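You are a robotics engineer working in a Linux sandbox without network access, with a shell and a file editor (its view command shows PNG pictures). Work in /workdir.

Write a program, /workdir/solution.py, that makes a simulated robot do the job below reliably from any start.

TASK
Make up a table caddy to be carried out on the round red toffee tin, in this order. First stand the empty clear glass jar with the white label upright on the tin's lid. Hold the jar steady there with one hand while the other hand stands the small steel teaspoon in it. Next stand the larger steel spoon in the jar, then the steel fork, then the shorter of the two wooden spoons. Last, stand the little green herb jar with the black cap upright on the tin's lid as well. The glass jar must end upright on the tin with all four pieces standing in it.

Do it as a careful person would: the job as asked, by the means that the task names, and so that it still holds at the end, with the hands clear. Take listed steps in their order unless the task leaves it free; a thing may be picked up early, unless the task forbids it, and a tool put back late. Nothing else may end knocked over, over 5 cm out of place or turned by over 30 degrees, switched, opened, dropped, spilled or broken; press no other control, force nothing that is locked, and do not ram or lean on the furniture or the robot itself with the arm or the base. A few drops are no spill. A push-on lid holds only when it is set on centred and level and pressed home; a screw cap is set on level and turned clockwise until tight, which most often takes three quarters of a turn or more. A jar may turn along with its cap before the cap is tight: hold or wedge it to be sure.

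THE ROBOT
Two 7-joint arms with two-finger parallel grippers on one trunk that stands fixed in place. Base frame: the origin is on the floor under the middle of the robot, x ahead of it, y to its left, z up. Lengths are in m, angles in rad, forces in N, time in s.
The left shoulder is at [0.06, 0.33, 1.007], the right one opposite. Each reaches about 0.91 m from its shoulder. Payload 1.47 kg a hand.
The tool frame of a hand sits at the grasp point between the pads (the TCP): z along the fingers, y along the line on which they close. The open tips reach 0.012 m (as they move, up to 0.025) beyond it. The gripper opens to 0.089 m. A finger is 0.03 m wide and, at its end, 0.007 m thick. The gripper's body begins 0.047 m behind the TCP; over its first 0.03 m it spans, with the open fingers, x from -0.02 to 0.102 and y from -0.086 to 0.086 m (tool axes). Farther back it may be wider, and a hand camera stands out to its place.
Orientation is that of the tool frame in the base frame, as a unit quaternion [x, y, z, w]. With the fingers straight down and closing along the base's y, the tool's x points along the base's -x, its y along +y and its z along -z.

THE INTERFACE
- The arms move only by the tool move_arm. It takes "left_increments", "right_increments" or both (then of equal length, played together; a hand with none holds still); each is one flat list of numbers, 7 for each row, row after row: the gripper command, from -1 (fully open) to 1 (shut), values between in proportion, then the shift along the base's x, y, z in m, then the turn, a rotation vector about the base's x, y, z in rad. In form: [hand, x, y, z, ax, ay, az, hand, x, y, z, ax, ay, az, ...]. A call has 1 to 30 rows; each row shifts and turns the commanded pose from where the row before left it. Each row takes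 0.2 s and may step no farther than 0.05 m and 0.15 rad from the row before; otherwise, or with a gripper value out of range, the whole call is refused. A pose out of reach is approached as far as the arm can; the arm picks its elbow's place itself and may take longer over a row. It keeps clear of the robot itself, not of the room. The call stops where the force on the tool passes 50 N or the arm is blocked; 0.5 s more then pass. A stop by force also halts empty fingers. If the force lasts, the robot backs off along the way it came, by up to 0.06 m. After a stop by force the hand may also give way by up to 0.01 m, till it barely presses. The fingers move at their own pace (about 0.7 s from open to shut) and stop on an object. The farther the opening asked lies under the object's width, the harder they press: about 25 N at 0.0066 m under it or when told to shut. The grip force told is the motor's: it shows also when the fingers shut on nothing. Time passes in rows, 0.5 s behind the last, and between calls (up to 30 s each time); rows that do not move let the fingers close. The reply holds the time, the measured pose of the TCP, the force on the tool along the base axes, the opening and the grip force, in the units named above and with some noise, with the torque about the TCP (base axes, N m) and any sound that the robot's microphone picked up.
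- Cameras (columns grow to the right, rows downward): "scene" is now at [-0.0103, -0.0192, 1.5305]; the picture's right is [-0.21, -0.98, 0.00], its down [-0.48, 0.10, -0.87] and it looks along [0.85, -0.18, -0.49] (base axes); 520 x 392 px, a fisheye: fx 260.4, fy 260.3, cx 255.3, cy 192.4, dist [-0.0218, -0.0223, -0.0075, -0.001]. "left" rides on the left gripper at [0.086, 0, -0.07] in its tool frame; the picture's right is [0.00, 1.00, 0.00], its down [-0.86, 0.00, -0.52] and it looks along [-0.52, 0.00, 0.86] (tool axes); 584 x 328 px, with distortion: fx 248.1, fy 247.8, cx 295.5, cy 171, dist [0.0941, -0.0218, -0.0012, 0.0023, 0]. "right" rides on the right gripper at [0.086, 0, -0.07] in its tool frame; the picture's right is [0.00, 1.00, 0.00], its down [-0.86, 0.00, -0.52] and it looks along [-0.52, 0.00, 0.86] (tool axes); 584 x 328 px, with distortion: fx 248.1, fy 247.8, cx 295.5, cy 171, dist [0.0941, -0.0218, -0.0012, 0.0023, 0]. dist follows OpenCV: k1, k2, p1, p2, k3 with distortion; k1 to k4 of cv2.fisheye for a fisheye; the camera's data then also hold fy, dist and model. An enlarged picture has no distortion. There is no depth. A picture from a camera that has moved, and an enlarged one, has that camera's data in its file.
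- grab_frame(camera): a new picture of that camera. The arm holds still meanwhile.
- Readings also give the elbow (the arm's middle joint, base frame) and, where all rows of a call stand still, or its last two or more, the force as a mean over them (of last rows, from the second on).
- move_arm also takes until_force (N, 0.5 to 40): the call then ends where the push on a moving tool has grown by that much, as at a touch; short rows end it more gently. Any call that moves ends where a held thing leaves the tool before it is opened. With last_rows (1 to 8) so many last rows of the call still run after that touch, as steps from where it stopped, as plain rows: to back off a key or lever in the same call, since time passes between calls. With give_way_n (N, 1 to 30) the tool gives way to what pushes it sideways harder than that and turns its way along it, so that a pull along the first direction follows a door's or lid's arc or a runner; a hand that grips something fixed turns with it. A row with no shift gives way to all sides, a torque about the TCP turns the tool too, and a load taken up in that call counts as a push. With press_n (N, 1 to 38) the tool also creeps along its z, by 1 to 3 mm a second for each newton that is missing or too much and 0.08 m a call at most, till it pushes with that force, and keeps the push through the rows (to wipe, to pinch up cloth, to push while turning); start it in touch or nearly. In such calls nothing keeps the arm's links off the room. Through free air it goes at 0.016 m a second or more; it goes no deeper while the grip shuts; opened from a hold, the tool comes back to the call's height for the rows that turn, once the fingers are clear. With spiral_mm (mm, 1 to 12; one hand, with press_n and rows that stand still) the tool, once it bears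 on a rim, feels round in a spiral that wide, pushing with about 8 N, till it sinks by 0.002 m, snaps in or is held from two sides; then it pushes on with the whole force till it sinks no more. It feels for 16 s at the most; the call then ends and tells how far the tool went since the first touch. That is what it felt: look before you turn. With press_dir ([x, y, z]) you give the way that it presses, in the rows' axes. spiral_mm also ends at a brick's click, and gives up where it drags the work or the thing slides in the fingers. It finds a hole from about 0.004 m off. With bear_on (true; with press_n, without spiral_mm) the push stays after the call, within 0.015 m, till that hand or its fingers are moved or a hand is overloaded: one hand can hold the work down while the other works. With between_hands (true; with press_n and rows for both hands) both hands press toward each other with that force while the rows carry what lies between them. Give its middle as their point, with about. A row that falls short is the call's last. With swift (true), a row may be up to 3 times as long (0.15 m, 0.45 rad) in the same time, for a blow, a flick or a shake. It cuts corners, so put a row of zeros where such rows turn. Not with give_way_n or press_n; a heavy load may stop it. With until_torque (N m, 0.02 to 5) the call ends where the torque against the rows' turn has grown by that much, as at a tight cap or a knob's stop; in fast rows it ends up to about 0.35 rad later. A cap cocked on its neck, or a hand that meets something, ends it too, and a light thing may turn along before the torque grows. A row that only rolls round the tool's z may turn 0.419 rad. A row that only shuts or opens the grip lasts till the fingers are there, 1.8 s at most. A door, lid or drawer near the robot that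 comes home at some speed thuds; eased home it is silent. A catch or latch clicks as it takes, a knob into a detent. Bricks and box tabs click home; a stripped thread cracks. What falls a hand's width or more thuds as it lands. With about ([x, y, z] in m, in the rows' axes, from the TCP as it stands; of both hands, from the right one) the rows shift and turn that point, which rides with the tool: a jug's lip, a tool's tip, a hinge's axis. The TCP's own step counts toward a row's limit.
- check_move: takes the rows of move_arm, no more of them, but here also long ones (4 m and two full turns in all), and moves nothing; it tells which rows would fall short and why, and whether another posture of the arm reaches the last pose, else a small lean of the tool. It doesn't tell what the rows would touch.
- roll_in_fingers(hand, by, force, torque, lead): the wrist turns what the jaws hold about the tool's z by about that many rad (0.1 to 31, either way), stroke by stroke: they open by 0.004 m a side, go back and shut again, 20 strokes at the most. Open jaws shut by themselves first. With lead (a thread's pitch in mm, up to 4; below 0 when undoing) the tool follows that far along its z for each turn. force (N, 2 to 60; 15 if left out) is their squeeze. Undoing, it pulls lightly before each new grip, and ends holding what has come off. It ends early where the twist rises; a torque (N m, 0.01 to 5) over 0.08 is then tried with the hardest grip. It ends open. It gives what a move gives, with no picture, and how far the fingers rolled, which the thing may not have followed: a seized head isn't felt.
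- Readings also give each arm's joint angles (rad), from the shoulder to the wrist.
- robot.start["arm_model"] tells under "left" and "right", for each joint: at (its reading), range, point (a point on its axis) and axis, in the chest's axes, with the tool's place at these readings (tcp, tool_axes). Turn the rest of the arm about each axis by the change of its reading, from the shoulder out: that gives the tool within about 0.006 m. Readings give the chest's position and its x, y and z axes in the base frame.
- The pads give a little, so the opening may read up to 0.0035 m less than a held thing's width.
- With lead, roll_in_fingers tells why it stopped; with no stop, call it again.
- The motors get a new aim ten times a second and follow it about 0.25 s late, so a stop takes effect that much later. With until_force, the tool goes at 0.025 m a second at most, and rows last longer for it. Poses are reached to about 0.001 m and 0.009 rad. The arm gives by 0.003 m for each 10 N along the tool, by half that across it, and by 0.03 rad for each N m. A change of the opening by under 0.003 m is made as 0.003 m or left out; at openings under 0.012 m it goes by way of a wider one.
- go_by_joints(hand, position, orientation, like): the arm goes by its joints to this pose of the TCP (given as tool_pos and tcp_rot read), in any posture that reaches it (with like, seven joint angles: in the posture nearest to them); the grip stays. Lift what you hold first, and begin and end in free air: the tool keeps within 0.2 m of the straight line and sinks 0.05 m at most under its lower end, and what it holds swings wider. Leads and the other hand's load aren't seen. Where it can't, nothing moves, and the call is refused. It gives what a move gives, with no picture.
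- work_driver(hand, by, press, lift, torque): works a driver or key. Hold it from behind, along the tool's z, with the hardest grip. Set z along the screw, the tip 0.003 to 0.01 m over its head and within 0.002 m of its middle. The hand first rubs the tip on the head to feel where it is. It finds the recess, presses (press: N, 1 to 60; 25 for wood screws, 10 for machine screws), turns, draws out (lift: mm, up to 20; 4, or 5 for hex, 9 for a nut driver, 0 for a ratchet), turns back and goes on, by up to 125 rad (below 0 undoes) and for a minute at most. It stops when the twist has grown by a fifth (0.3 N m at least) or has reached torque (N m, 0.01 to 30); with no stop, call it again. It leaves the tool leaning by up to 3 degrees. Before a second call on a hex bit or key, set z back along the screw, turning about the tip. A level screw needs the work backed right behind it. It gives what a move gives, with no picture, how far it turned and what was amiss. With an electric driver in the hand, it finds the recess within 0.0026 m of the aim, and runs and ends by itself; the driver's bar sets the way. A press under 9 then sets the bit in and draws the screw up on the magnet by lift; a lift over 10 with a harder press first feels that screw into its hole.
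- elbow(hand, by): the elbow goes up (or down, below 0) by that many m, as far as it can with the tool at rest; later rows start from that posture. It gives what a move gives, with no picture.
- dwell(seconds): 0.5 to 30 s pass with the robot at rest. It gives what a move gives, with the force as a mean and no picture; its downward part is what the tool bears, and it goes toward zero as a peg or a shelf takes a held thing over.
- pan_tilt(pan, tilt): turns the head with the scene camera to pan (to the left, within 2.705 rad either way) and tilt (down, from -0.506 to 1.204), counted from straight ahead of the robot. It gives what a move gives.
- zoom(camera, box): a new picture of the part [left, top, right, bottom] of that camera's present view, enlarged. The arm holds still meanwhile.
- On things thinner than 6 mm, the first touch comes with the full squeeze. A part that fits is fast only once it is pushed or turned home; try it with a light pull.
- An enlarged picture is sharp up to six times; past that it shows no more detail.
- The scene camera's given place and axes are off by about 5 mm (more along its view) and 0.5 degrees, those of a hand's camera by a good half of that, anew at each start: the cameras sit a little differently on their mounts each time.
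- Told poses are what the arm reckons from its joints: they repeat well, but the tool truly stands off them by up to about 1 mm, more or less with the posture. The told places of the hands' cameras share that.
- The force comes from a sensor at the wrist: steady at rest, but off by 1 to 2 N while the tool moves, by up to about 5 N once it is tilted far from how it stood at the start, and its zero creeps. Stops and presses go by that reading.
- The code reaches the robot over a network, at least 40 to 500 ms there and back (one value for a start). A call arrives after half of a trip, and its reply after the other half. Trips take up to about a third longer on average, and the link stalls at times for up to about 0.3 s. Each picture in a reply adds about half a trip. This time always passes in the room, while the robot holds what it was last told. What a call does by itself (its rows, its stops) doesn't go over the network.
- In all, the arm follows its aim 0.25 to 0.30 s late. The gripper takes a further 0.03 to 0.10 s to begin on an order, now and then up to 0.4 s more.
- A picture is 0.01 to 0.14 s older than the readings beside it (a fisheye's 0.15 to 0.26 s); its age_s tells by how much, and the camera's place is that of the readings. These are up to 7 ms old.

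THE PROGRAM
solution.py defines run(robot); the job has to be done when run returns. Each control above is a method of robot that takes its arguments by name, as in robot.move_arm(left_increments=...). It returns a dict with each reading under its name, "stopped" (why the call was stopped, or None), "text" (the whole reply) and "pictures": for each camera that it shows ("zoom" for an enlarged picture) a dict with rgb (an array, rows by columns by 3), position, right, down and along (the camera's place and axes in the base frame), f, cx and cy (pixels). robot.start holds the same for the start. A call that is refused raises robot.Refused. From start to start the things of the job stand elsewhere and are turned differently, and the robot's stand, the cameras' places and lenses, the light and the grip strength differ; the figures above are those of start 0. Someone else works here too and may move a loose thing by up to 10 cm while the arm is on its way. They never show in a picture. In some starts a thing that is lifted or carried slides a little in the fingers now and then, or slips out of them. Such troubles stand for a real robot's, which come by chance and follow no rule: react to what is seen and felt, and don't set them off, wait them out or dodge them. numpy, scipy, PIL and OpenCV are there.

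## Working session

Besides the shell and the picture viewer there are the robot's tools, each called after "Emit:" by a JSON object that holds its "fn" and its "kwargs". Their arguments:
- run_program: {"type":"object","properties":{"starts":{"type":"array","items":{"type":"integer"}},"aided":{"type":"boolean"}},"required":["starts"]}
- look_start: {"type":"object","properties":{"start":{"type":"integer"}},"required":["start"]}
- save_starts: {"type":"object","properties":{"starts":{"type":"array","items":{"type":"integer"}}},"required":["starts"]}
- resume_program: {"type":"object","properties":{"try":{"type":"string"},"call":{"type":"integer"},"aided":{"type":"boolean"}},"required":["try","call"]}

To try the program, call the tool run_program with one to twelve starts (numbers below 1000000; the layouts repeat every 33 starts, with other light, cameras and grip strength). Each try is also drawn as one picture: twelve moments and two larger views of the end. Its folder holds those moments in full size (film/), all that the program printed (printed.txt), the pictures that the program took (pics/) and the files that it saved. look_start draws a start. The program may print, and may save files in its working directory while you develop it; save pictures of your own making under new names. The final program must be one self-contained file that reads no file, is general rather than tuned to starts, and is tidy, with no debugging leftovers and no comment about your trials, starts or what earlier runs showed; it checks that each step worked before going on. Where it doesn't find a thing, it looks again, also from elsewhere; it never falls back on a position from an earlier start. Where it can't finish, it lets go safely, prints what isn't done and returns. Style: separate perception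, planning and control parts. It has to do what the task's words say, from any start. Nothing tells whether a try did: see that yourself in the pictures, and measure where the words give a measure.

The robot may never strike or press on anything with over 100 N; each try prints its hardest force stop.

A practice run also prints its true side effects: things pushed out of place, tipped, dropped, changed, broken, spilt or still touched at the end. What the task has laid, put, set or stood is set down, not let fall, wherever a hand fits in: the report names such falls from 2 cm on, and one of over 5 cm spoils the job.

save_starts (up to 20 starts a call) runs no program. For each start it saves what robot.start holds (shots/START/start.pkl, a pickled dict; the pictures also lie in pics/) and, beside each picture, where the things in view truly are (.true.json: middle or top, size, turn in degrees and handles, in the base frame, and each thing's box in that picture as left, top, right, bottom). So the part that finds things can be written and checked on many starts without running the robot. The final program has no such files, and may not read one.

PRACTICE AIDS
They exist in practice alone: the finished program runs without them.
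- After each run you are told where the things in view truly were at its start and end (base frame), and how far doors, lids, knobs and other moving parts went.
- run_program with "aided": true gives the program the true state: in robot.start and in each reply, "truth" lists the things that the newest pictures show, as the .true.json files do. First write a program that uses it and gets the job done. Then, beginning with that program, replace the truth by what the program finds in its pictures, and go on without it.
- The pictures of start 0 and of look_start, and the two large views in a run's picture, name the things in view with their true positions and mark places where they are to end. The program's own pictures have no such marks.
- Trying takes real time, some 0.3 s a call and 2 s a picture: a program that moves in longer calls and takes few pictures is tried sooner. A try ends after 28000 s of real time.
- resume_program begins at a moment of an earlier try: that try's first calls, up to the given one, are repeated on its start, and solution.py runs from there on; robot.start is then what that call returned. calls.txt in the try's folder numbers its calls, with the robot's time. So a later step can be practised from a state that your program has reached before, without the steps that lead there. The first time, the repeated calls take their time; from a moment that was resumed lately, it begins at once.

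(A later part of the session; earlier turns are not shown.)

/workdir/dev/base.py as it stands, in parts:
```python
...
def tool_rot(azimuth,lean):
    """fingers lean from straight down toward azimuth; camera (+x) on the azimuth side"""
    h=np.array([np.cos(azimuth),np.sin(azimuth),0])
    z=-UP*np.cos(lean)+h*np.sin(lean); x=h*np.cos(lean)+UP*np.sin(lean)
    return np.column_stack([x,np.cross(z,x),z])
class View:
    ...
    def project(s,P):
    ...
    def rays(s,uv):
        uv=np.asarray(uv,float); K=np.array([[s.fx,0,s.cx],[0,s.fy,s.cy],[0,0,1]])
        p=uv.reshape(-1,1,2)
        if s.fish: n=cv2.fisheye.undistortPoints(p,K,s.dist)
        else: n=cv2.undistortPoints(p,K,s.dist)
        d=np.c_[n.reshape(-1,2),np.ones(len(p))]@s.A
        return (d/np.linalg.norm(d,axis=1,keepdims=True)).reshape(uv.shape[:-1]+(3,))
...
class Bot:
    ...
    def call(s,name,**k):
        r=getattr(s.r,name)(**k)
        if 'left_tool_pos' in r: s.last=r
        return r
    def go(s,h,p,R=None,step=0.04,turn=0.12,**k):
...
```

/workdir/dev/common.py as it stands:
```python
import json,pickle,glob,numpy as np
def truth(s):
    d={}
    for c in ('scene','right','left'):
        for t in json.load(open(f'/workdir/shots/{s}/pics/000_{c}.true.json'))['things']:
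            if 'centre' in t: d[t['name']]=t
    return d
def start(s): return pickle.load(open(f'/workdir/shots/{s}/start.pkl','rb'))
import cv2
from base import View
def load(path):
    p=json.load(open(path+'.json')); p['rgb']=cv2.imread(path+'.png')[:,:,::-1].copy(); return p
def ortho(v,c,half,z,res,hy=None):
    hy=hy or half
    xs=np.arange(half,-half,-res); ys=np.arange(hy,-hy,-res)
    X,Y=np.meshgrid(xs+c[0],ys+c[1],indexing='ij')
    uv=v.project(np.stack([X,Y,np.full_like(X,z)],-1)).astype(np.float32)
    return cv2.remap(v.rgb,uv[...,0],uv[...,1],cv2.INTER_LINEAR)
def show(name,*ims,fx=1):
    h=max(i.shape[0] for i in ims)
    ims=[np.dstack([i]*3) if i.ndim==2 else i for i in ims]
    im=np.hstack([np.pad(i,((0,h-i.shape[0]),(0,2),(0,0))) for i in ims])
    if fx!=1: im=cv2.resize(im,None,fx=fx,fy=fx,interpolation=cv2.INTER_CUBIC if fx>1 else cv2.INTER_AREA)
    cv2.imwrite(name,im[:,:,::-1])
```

View /workdir/dev/v.png

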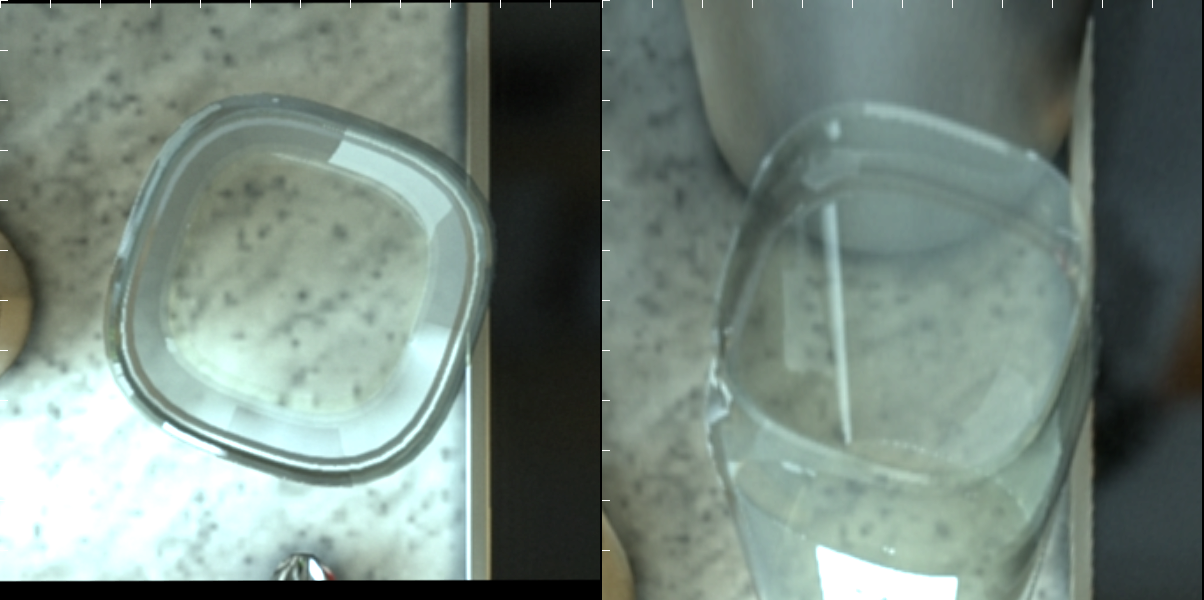

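View /workdir/runs/003_start2/pics/006_zoom.png

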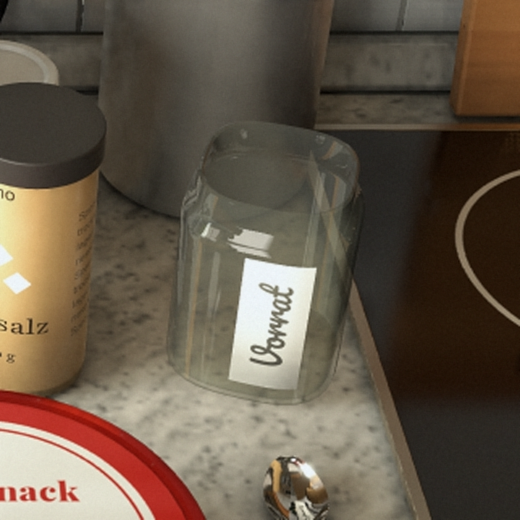

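```bash
cd /workdir; cat > dev/exp2.py <<'E'
def run(robot):
    b=Bot(robot)
    T={t['name']:t for t in robot.start['truth'] if 'centre' in t}
    def shot(c,box=None):
        r=robot.zoom(camera=c,box=box) if box else robot.grab_frame(camera=c)
        return list(r['pictures'].values())[0]
    def st(h,tag):
        r=b.last; print(tag,r[h+'_tool_pos'],r[h+'_finger_gap'],r[h+'_gripper_force'],r[h+'_force'],r[h+'_torque'],r[h+'_joint angles'],r['stopped'])
    def grip(h,g):
        b.grip[h]=g; b.call('move_arm',**{h+'_increments':[g,0,0,0,0,0,0]*2})
    b.call('pan_tilt',pan=0.0,tilt=0.5)
    b.go('left',[0.3,0.36,1.15],tool_rot(-np.pi/2,0))
    b.go('right',[0.3,-0.36,1.15],tool_rot(np.pi/2,0))
    b.go('left',[0.45,0.40,1.15],tool_rot(-0.5,1.9)); st('left','room'); shot('left')
    b.go('right',[0.45,-0.40,1.15],tool_rot(0.5,1.9)); st('right','room'); shot('right')
    shot('scene',[130,60,390,256])
    # fingers
    b.go('left',[0.40,0.08,1.15],tool_rot(-np.pi/2,np.pi/2)); st('left','fing')
    b.go('right',[0.40,-0.12,1.15],tool_rot(0,0)); st('right','fing')
    shot('left')
    grip('right',0.5); st('right','g.5'); shot('left'); shot('right')
    b.go('right',[0.40,-0.12,1.15],tool_rot(np.pi/2,0)); shot('left')
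    grip('right',1); st('right','g1'); shot('left'); shot('right')
    grip('right',-1); shot('left')
    b.go('right',[0.40,-0.25,1.15],tool_rot(0,0.5))
    # cutlery
    b.go('left',[0.38,0.22,1.10],tool_rot(0,0.55)); st('left','top')
    b.go('left',[0.42,0.22,1.03],tool_rot(0,0.55)); shot('left',[60,0,530,264])
    b.go('left',[0.40,0.22,0.97],tool_rot(0,1.3)); st('left','side'); shot('left',[60,40,530,304])
    b.go('left',[0.35,0.3,1.15],tool_rot(0,0.5))
    S=np.array(T['teaspoon']['centre'])
    b.go('right',[S[0]-0.03,S[1],1.08],tool_rot(0,0.55)); shot('right',[100,30,490,250])
    b.go('right',[S[0],S[1]-0.15,1.08],tool_rot(np.pi/2,0.6))
    b.go('right',[S[0],S[1]-0.04,0.96],tool_rot(np.pi/2,1.1)); st('right','side'); shot('right',[60,40,530,304])
    b.go('right',[S[0],S[1]-0.1,1.1],tool_rot(0.5,0.5))
    # jar
    J=np.array(T['glass jar']['centre']); yaw=np.radians(T['glass jar']['yaw']); az=(yaw+np.pi/4)%(np.pi/2)-np.pi/4
    b.go('right',[J[0],J[1],1.07],tool_rot(az,0.0)); st('right','above'); shot('scene',[130,60,390,256])
    for z in (1.033,1.026,1.018,1.005,0.99):
        b.go('right',[J[0],J[1],z],until_force=6); st('right','down')
        grip('right',1); st('right','grip %.3f'%z); grip('right',-1)
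    grip('right',1); b.call('dwell',seconds=1); st('right','on counter')
    b.go('right',[J[0],J[1],1.02]); b.call('dwell',seconds=1); st('right','lifted'); print(b.last['text'][-400:]); shot('right')
    b.go('right',[J[0],J[1],0.98],until_force=4); st('right','touch'); print(b.last['text'][:300])
    grip('right',-1)
    b.go('right',[J[0],J[1],1.07])
    b.go('right',[J[0],J[1],1.07],tool_rot(az+np.pi/4,0.0))
    b.go('right',[J[0],J[1],1.03],until_force=4); st('right','diag'); grip('right',1); st('right','diag grip'); grip('right',-1)
    b.go('right',[J[0],J[1],1.08])
E
cat dev/base.py dev/exp2.py > solution.py
```

```text
(no output)
```

Emit:
{"fn": "run_program", "kwargs": {"starts": [2], "aided": true}}

```text
start 2: the program ran to its end; ended at 110 s after 64 calls; force stops 0; side effects: grater was pushed out of place; picture: runs/004_start2/film.png
truly, at the start (base frame, m): glass jar middle [0.685, -0.179, 0.967], turned -109.0 degrees; tin of toffees middle [0.48, -0.03, 0.949], turned -90.0 degrees; teaspoon middle [0.53, -0.18, 0.917], turned 0.0 degrees; spoon middle [0.455, 0.19, 0.919], turned -90.0 degrees; fork middle [0.507, 0.261, 0.921], turned -90.0 degrees; short wooden spoon middle [0.39, 0.2, 0.916], turned 0.0 degrees; spice jar middle [0.419, -0.187, 0.959], turned 180.0 degrees; salt lid middle [0.678, -0.062, 1.048], turned -142.0 degrees; salt canister middle [0.678, -0.062, 0.981], turned -142.0 degrees
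truly, at the end (base frame, m): glass jar middle [0.686, -0.179, 0.967], turned -109.0 degrees; tin of toffees middle [0.48, -0.03, 0.949], turned -90.0 degrees; teaspoon middle [0.53, -0.18, 0.917], turned 0.0 degrees; glass jar top [0.686, -0.179, 0.914], turned -109.0 degrees; spoon middle [0.455, 0.19, 0.919], turned -90.0 degrees; fork middle [0.507, 0.261, 0.921], turned -90.0 degrees; short wooden spoon middle [0.39, 0.2, 0.916], turned 0.0 degrees; spice jar middle [0.419, -0.187, 0.959], turned 180.0 degrees; salt lid middle [0.678, -0.062, 1.048], turned -142.0 degrees; salt canister middle [0.678, -0.062, 0.981], turned -142.0 degrees; slotted turner middle [0.837, -0.224, 1.081], turned -72.0 degrees; whisk middle [0.849, -0.165, 1.033], turned -125.0 degrees; icing sugar tub middle [0.745, -0.047, 0.974], turned -120.0 degrees; flat grater middle [0.86, -0.142, 1.048], turned 173.0 degrees; utensil pot middle [0.85, -0.175, 1.0], turned -90.0 degrees; wooden spatula middle [0.889, -0.146, 1.119], turned -136.0 degrees
truly, parts that move: front left ring knob turns from 0 (shut) to 180 (open) degrees: 0 at the start, 0 to 0 on the way, 0 at the end; front right ring knob turns from 0 (shut) to 180 (open) degrees: 0 at the start, 0 to 0 on the way, 0 at the end; rear left ring knob turns from 0 (shut) to 180 (open) degrees: 0 at the start, 0 to 0 on the way, 0 at the end; rear right ring knob turns from 0 (shut) to 180 (open) degrees: 0 at the start, 0 to 0 on the way, 0 at the end; utensil drawer slides from 0 (shut) to 370 (open) mm: 0 at the start, 0 to 0 on the way, 0 at the end
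, 0.0, 0.3] [0.0, 0.02, 0.01] [-0.019, 0.696, 0.485, 0.967, -0.307, 1.536, 0.71] None
grip 1.018 [0.6846, -0.179, 1.02] 0.0785 21.9 [2.0, -1.1, 2.8] [-0.06, 0.02, 0.01] [-0.019, 0.7, 0.485, 0.956, -0.307, 1.546, 0.702] None
down [0.6855, -0.1788, 1.0053] 0.0887 0.2 [0.5, 0.3, 0.2] [-0.04, 0.05, 0.01] [-0.031, 0.691, 0.483, 1.014, -0.304, 1.497, 0.707] None
grip 1.005 [0.6855, -0.1783, 1.0055] 0.084 22.0 [0.7, 0.1, -0.1] [-0.1, 0.13, 0.0] [-0.028, 0.693, 0.482, 1.009, -0.304, 1.501, 0.709] None
down [0.6846, -0.1803, 0.9897] 0.0887 0.0 [0.6, 0.7, -0.5] [-0.1, 0.08, 0.01] [-0.072, 0.689, 0.531, 1.079, -0.332, 1.452, 0.726] None
grip 0.990 [0.6841, -0.179, 0.9907] 0.0836 22.0 [0.8, 2.5, 2.1] [0.01, 0.08, 0.0] [-0.075, 0.684, 0.532, 1.086, -0.328, 1.447, 0.724] None
on counter [0.6848, -0.1792, 0.9894] 0.0836 22.3 [-0.4, 0.3, -0.2] [-0.05, -0.05, -0.01] [-0.072, 0.689, 0.531, 1.079, -0.328, 1.45, 0.726] None
lifted [0.6853, -0.1792, 1.0195] 0.0836 22.4 [0.2, 0.3, -2.5] [-0.04, 0.02, 0.01] [-0.038, 0.707, 0.522, 0.955, -0.326, 1.548, 0.712] None

right_force: [0.2, 0.3, -2.5]
right_mean force: [0.22, 0.33, -2.56]
right_torque: [-0.04, 0.02, 0.01]
right_finger_gap: 0.0836
right_gripper_force: 22.4
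right_joint angles: [-0.038, 0.707, 0.522, 0.955, -0.326, 1.548, 0.712]
right_elbow: [0.286, -0.3129, 1.2001]
chest position: [0.0002, 0.0, 1.007]
chest axes: [[1.0, 0.0, -0.0001], [0.0, 1.0, 0.0], [0.0001, 0.0, 1.0]]
head pan, tilt: [0.0, 0.499]
STOPPED stopped in row 1 (right hand): the force on the tool changed by as much as was asked; the commanded pose now lies on the row's line, as far along as the tool got
touch [0.6855, -0.1789, 0.9899] 0.0836 21.2 [0.1, 0.2, -2.0] [-0.06, 0.04, 0.0] [-0.061, 0.691, 0.517, 1.07, -0.321, 1.452, 0.721] stopped in row 1 (right hand): the force on the tool changed by as much as was asked; the commanded pose now lies on the row's line, as far along as the tool got
clock: 95.9
left_tool_pos: [0.3497, 0.3005, 1.1505]
left_tcp_rot: [0.968, -0.003, 0.25, 0.001]
left_force: [0.3, 0.3, -0.1]
left_torque: [-0.09, 0.05, 0.02]
left_finger_gap: 0.0887
left_gripper_force: 0.1
left_joint angles: [-1.061, -0.71, 0.497, 2.016, -2.529, -1.346, 2.524]
left_elbow: [0.006, 0.1
diag [0.6846, -0.1787, 1.0296] 0.0887 0.0 [0.1, 1.0, 0.1] [-0.14, 0.01, 0.01] [-0.047, 0.726, 0.567, 0.906, -0.361, 1.592, -0.063] None
diag grip [0.6847, -0.1792, 1.0297] 0.0796 21.8 [0.2, 0.3, -0.3] [-0.06, 0.02, 0.01] [-0.049, 0.726, 0.569, 0.906, -0.361, 1.59, -0.065] None
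```

```bash
cd /workdir; head -20 runs/004_start2/printed.txt; ls runs/004_start2/pics/*.png | xargs -n1 basename | tr '\n' ' '; cd dev; cat >> common.py <<'E'
def sheet(name,ims,cols,fx=1):
    h=max(i.shape[0] for i in ims); w=max(i.shape[1] for i in ims)
    ims=[np.dstack([i]*3) if i.ndim==2 else i for i in ims]
    ims=[np.pad(i,((0,h-i.shape[0]+2),(0,w-i.shape[1]+2),(0,0))) for i in ims]
    while len(ims)%cols: ims.append(np.zeros_like(ims[0]))
    im=np.vstack([np.hstack(ims[k:k+cols]) for k in range(0,len(ims),cols)])
    if fx!=1: im=cv2.resize(im,None,fx=fx,fy=fx,interpolation=cv2.INTER_CUBIC if fx>1 else cv2.INTER_AREA)
    cv2.imwrite(name,im[:,:,::-1])
def pics(run):
    d=glob.glob(f'/workdir/runs/{run}*')[0]
    return [f[:-4] for f in sorted(glob.glob(d+'/pics/*.png'))]
E
python3 -c "
from common import *
P=pics('004')[3:]
sheet('v.png',[load(p)['rgb'] for p in P[:10]],2)
sheet('v2.png',[load(p)['rgb'] for p in P[10:]],2)
"
```

```text
room [0.4511, 0.4011, 1.1495] 0.0887 0.1 [0.0, 0.1, 0.0] [-0.1, 0.16, 0.02] [0.899, -1.841, -1.059, 2.829, 1.119, -0.126, -2.311] None
room [0.4496, -0.3992, 1.1489] 0.0887 0.0 [-0.1, 1.3, 2.3] [-0.14, 0.26, -0.13] [0.855, -1.847, -1.25, 2.941, 0.278, -0.143, -1.634] None
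fing [0.4001, 0.0794, 1.1499] 0.0887 0.1 [0.3, 0.2, 0.1] [-0.01, 0.11, -0.06] [1.466, -1.054, -1.037, 2.545, 0.93, 0.639, -1.843] None
fing [0.4006, -0.1208, 1.1499] 0.0887 0.0 [0.2, 0.2, 0.3] [-0.02, 0.04, 0.0] [-0.267, -0.307, 0.656, 1.752, 0.185, 1.632, 0.38] None
g.5 [0.4007, -0.1209, 1.1496] 0.0228 0.0 [0.5, -0.3, -0.4] [0.04, 0.08, 0.01] [-0.267, -0.307, 0.654, 1.754, 0.187, 1.63, 0.377] None
g1 [0.4007, -0.1186, 1.1495] 0.0 17.6 [0.5, 0.3, -0.2] [-0.04, 0.07, 0.01] [-0.005, -0.257, 0.461, 1.752, 0.117, 1.62, -1.124] None
top [0.3815, 0.2207, 1.1012] 0.0887 0.1 [0.2, 0.2, 0.1] [-0.1, 0.06, 0.02] [-0.164, -1.0, 0.412, 2.552, 0.307, 1.0, 0.077] None
side [0.4005, 0.2202, 0.9697] 0.0887 0.0 [-0.2, 0.0, -0.3] [-0.11, 0.07, 0.05] [0.396, -0.848, 0.082, 3.072, -2.199, 0.525, 2.463] None
side [0.5308, -0.2196, 0.9599] 0.0883 0.1 [0.9, 2.6, 1.4] [-0.37, 0.03, 0.15] [-0.201, 0.216, -0.009, 2.07, 1.087, 1.417, -2.3] None
above [0.6844, -0.1793, 1.069] 0.0883 0.1 [0.5, 0.5, -0.2] [-0.07, 0.05, 0.01] [0.077, 0.813, 0.468, 0.597, -0.34, 1.777, 0.672] None
down [0.6851, -0.1791, 1.0338] 0.0883 0.0 [-0.3, -0.2, 0.1] [0.02, -0.04, 0.0] [-0.003, 0.719, 0.485, 0.881, -0.311, 1.599, 0.7] None
grip 1.033 [0.6849, -0.1795, 1.0337] 0.072 22.4 [-0.1, -0.3, 0.2] [0.03, 0.02, 0.01] [-0.003, 0.717, 0.485, 0.883, -0.311, 1.599, 0.7] None
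down [0.685, -0.1782, 1.0255] 0.0887 0.1 [0.4, 0.5, -0.6] [-0.06, 0.06, 0.0] [-0.012, 0.709, 0.485, 0.923, -0.307, 1.569, 0.703] None
grip 1.026 [0.6855, -0.1795, 1.0276] 0.0728 21.6 [-0.5, -1.2, 2.6] [-0.1, 0.07, 0.02] [-0.01, 0.707, 0.483, 0.923, -0.311, 1.569, 0.705] None
down [0.685, -0.1785, 1.0179] 0.0883 0.1 [0.1, 0.0, 0.3] [0.0, 0.02, 0.01] [-0.019, 0.696, 0.485, 0.967, -0.307, 1.536, 0.71] None
grip 1.018 [0.6846, -0.179, 1.02] 0.0785 21.9 [2.0, -1.1, 2.8] [-0.06, 0.02, 0.01] [-0.019, 0.7, 0.485, 0.956, -0.307, 1.546, 0.702] None
down [0.6855, -0.1788, 1.0053] 0.0887 0.2 [0.5, 0.3, 0.2] [-0.04, 0.05, 0.01] [-0.031, 0.691, 0.483, 1.014, -0.304, 1.497, 0.707] None
grip 1.005 [0.6855, -0.1783, 1.0055] 0.084 22.0 [0.7, 0.1, -0.1] [-0.1, 0.13, 0.0] [-0.028, 0.693, 0.482, 1.009, -0.304, 1.501, 0.709] None
down [0.6846, -0.1803, 0.9897] 0.0887 0.0 [0.6, 0.7, -0.5] [-0.1, 0.08, 0.01] [-0.072, 0.689, 0.531, 1.079, -0.332, 1.452, 0.726] None
grip 0.990 [0.6841, -0.179, 0.9907] 0.0836 22.0 [0.8, 2.5, 2.1] [0.01, 0.08, 0.0] [-0.075, 0.684, 0.532, 1.086, -0.328, 1.447, 0.724] None
000_left.png 000_right.png 000_scene.png 007_left.png 009_right.png 010_zoom.png 015_left.png 017_left.png 018_right.png 021_left.png 023_left.png 024_right.png 026_left.png 032_zoom.png 034_zoom.png 038_zoom.png 042_zoom.png 046_zoom.png 071_right.png 
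```

View /workdir/dev/v.png

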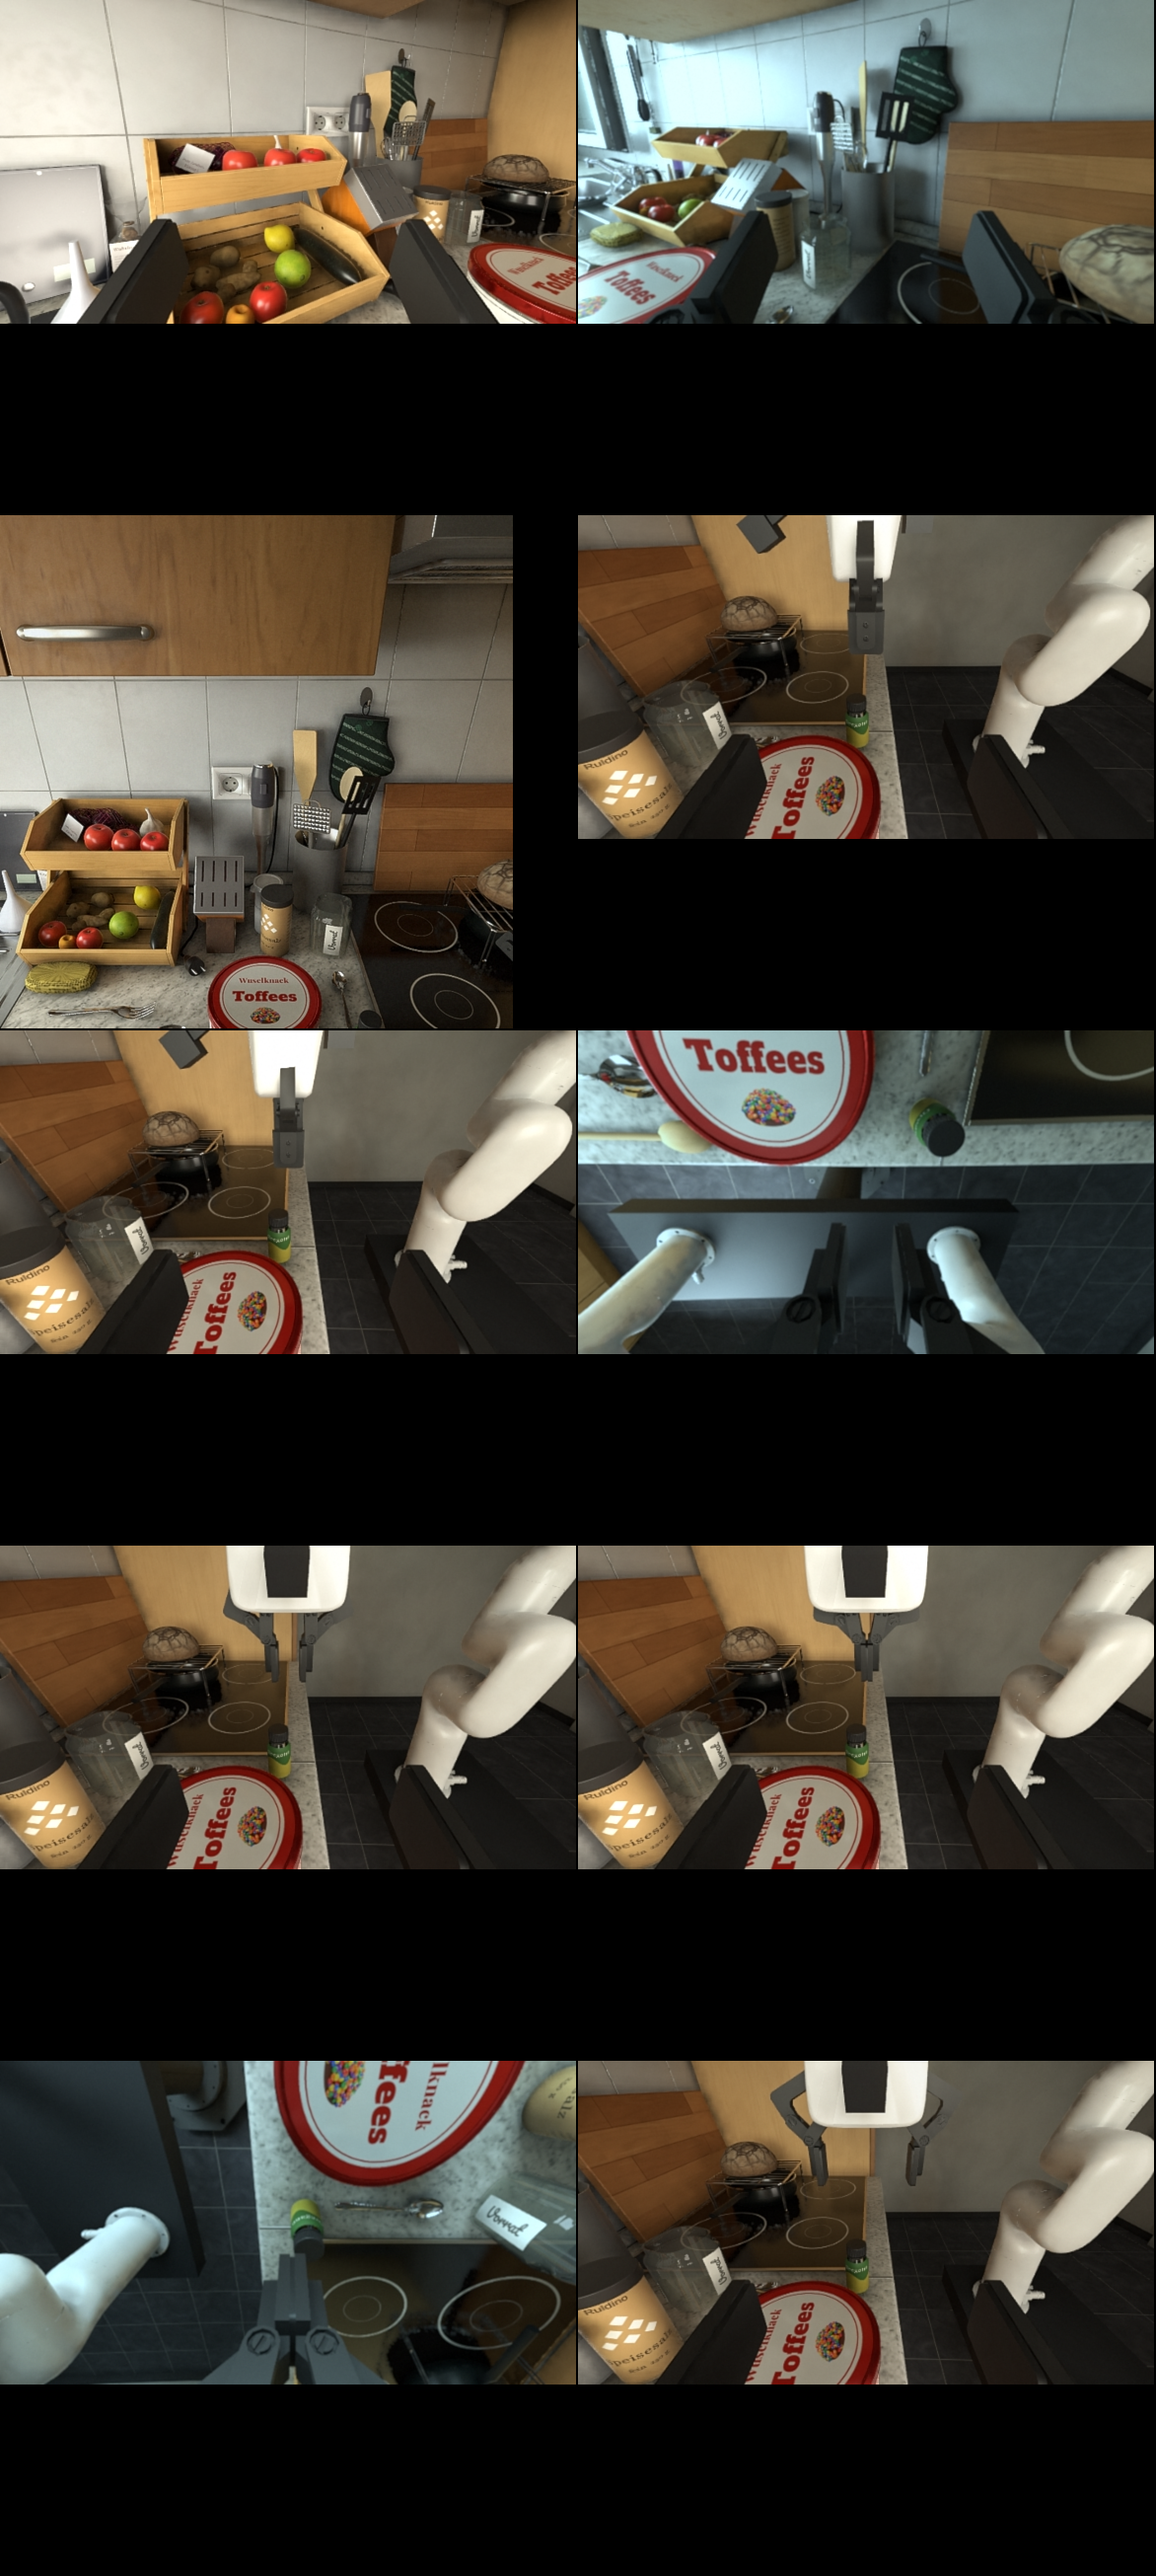

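View /workdir/dev/v2.png

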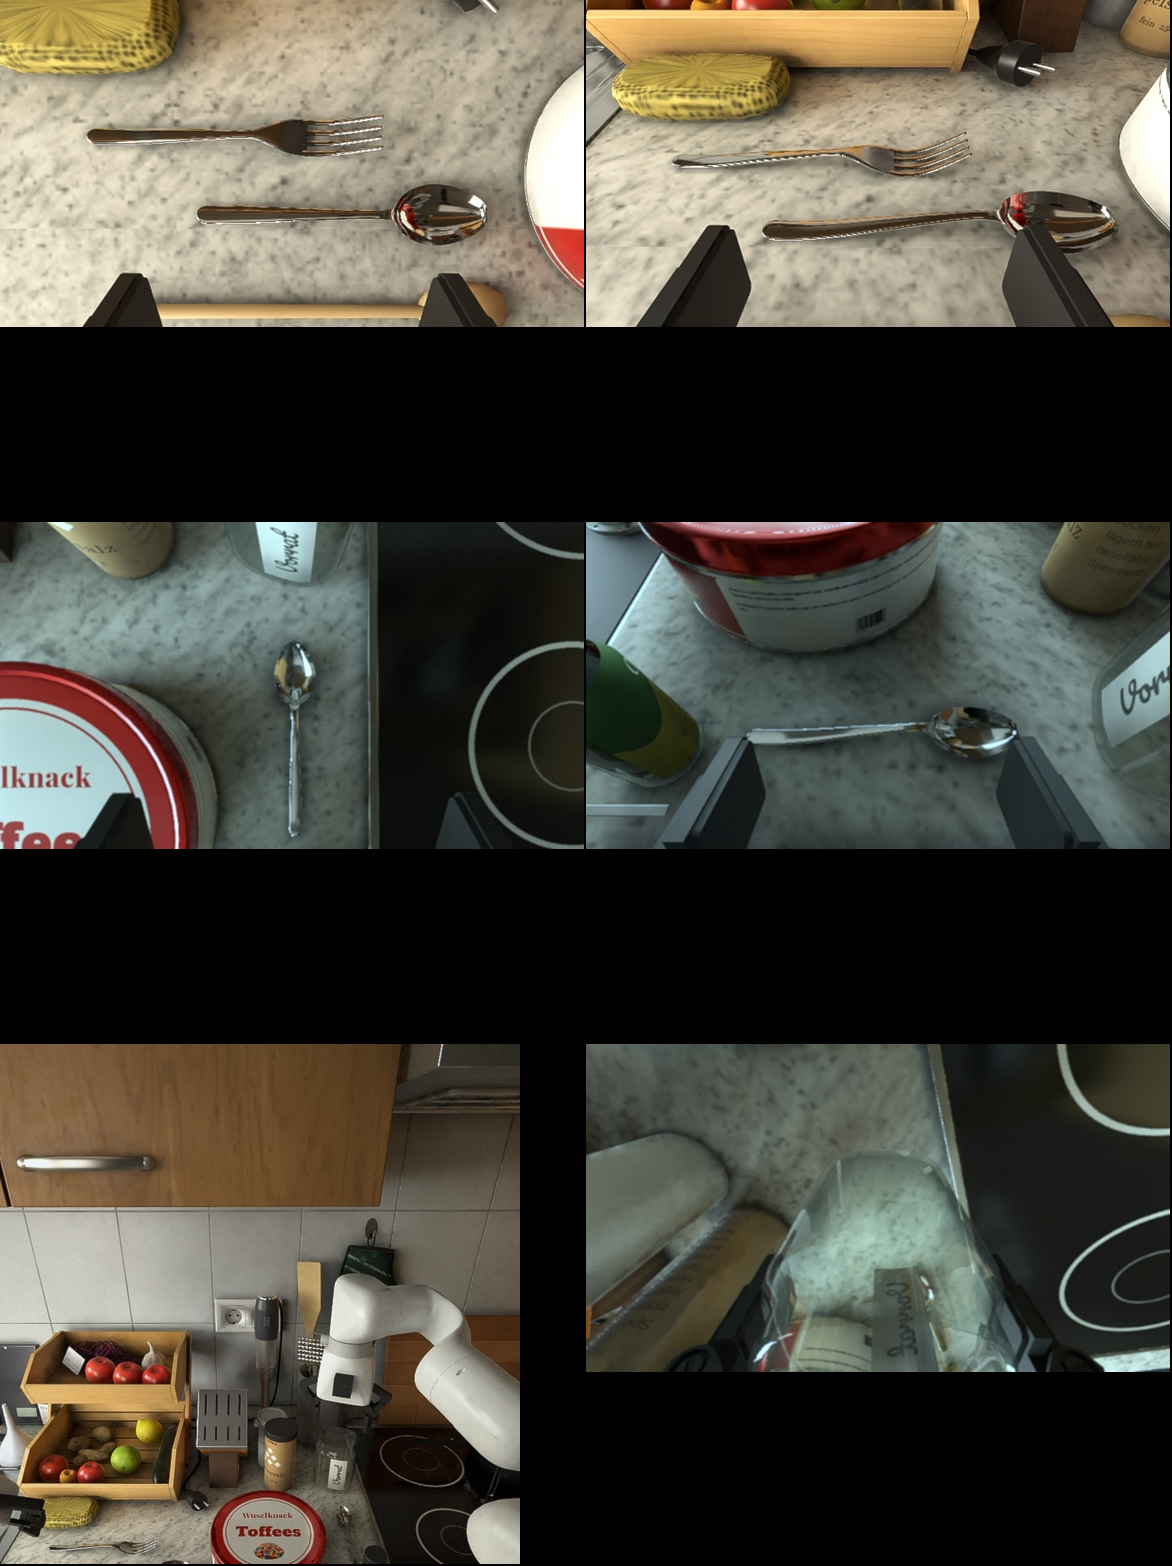

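```bash
cd /workdir/dev; python3 -c "
from common import *
R='../runs/004_start2/pics/'
def vert(v,y,along='x',x0=0.4007,z0=1.1495):
    a=np.arange(-0.11,0.11,0.0006); z=np.arange(0.11,-0.04,-0.0006)
    Z,A=np.meshgrid(z,a,indexing='ij')
    uv=v.project(np.stack([A+x0,np.full_like(A,y),Z+z0],-1)).astype(np.float32)
    im=cv2.remap(v.rgb,uv[...,0],uv[...,1],cv2.INTER_CUBIC); im=np.clip(im*1.5,0,255).astype(np.uint8)
    for k in np.arange(-0.1,0.11,0.02):
        for j in np.arange(-0.02,0.11,0.02):
            cv2.circle(im,(int((k+0.11)/0.0006),int((0.11-j)/0.0006)),2 if abs(k)+abs(j)<1e-6 else 1,(0,255,0),-1)
    return im
ims=[vert(View(load(R+n)),y) for n,y in (('026_left',-0.119),('021_left',-0.119),('017_left',-0.119))]
sheet('v.png',ims,3)
# room by triangulation
def tri(obs):
    A=np.zeros((3,3));b=np.zeros(3)
    for n,uv in obs:
        v=View(load(n)); d=v.rays(np.array([uv],float))[0]; M=np.eye(3)-np.outer(d,d); A+=M;b+=M@v.pos
    return np.linalg.solve(A,b).round(3)
k=1172/1157
S=R+'010_zoom';L=R+'007_left';Rr=R+'009_right'
def s(u,v): return (S,(u*k,v*k-522))
def l(u,v): return (L,(u*k,v*k))
def r(u,v): return (Rr,(u*k-586,v*k))
print('upper crate front right top',tri([s(172,852),l(343,163)]))
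print('upper crate front left top',tri([s(21,851),l(157,176)]))
print('lower crate front right top',tri([s(170,948),l(383,275)]))
print('socket',tri([s(232,783),l(328,121)]))
print('hook',tri([s(367,697),l(402,57),r(926,29)]))
print('blender top',tri([s(264,766),l(361,95),r(825,94)]))
print('masher',tri([s(313,818),l(409,135),r(846,138)]))
print('turner',tri([s(358,795),r(895,115)]))
print('knife block top front',tri([s(218,913),l(395,219),r(727,206)]))
print('cupboard corner',tri([s(377,675),r(800,3)]))
v=View(load(S)); 
for x in (0.55,0.6,0.65):
    d=v.rays(np.array([s(377,675)[1],s(10,675)[1],s(392,583)[1],s(80,633)[1]])); print((v.pos+d*((x-v.pos[0])/d[:,0])[:,None]).round(3).tolist())
"
```

```text
upper crate front right top [0.718 0.146 1.123]
upper crate front left top [0.712 0.447 1.132]
lower crate front right top [0.612 0.148 0.961]
socket [0.924 0.029 1.195]
hook [ 0.948 -0.267  1.385]
blender top [ 0.874 -0.041  1.257]
masher [ 0.804 -0.147  1.159]
turner [ 0.829 -0.247  1.206]
knife block top front [0.661 0.058 1.017]
cupboard corner [ 0.679 -0.181  1.413]
[[0.55, -0.167, 1.474], [0.55, 0.294, 1.474], [0.55, -0.169, 1.572], [0.55, 0.197, 1.521]]
[[0.6, -0.182, 1.469], [0.6, 0.321, 1.469], [0.6, -0.184, 1.575], [0.6, 0.215, 1.52]]
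[[0.65, -0.196, 1.463], [0.65, 0.347, 1.464], [0.65, -0.199, 1.579], [0.65, 0.233, 1.519]]
```

View /workdir/dev/v.png

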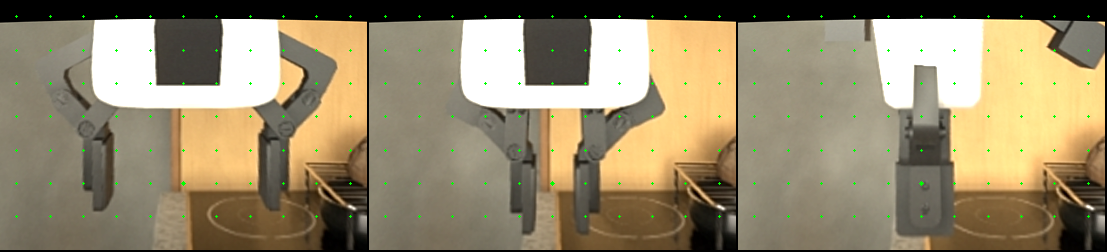

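```bash
cd /workdir/dev; python3 -c "
from common import *
R='../runs/004_start2/pics/'
def strip(v,c,yaw,z,L=0.13,W=0.026,res=0.00022):
    a=np.arange(-L,L,res); b=np.arange(W,-W,-res); B,A=np.meshgrid(b,a,indexing='ij')
    d=np.array([np.cos(yaw),np.sin(yaw)]); n=np.array([-d[1],d[0]])
    P=np.stack([c[0]+A*d[0]+B*n[0],c[1]+A*d[1]+B*n[1],np.full_like(A,z)],-1)
    uv=v.project(P).astype(np.float32); im=cv2.remap(v.rgb,uv[...,0],uv[...,1],cv2.INTER_CUBIC); im=np.clip(im*1.3,0,255).astype(np.uint8)
    for k in np.arange(-0.12,0.121,0.01):
        u=int((k+L)/res); im[:(14 if abs(k)<1e-6 else 6),u]=(0,255,0)
        for j in (-0.02,-0.01,0.01,0.02): im[int((W-j)/res),u]=(0,255,0)
    return im
v=View(load(R+'032_zoom'))
ims=[strip(v,(0.455,0.19),-np.pi/2,0.919),strip(v,(0.507,0.261),-np.pi/2,0.919),strip(View(load(R+'038_zoom')),(0.53,-0.18),0,0.917),strip(View(load('../runs/003_start2/pics/007_zoom')),(0.39,0.2),-np.pi/2,0.916)]
sheet('v.png',ims,1)
"
```

```text
(no output)
```

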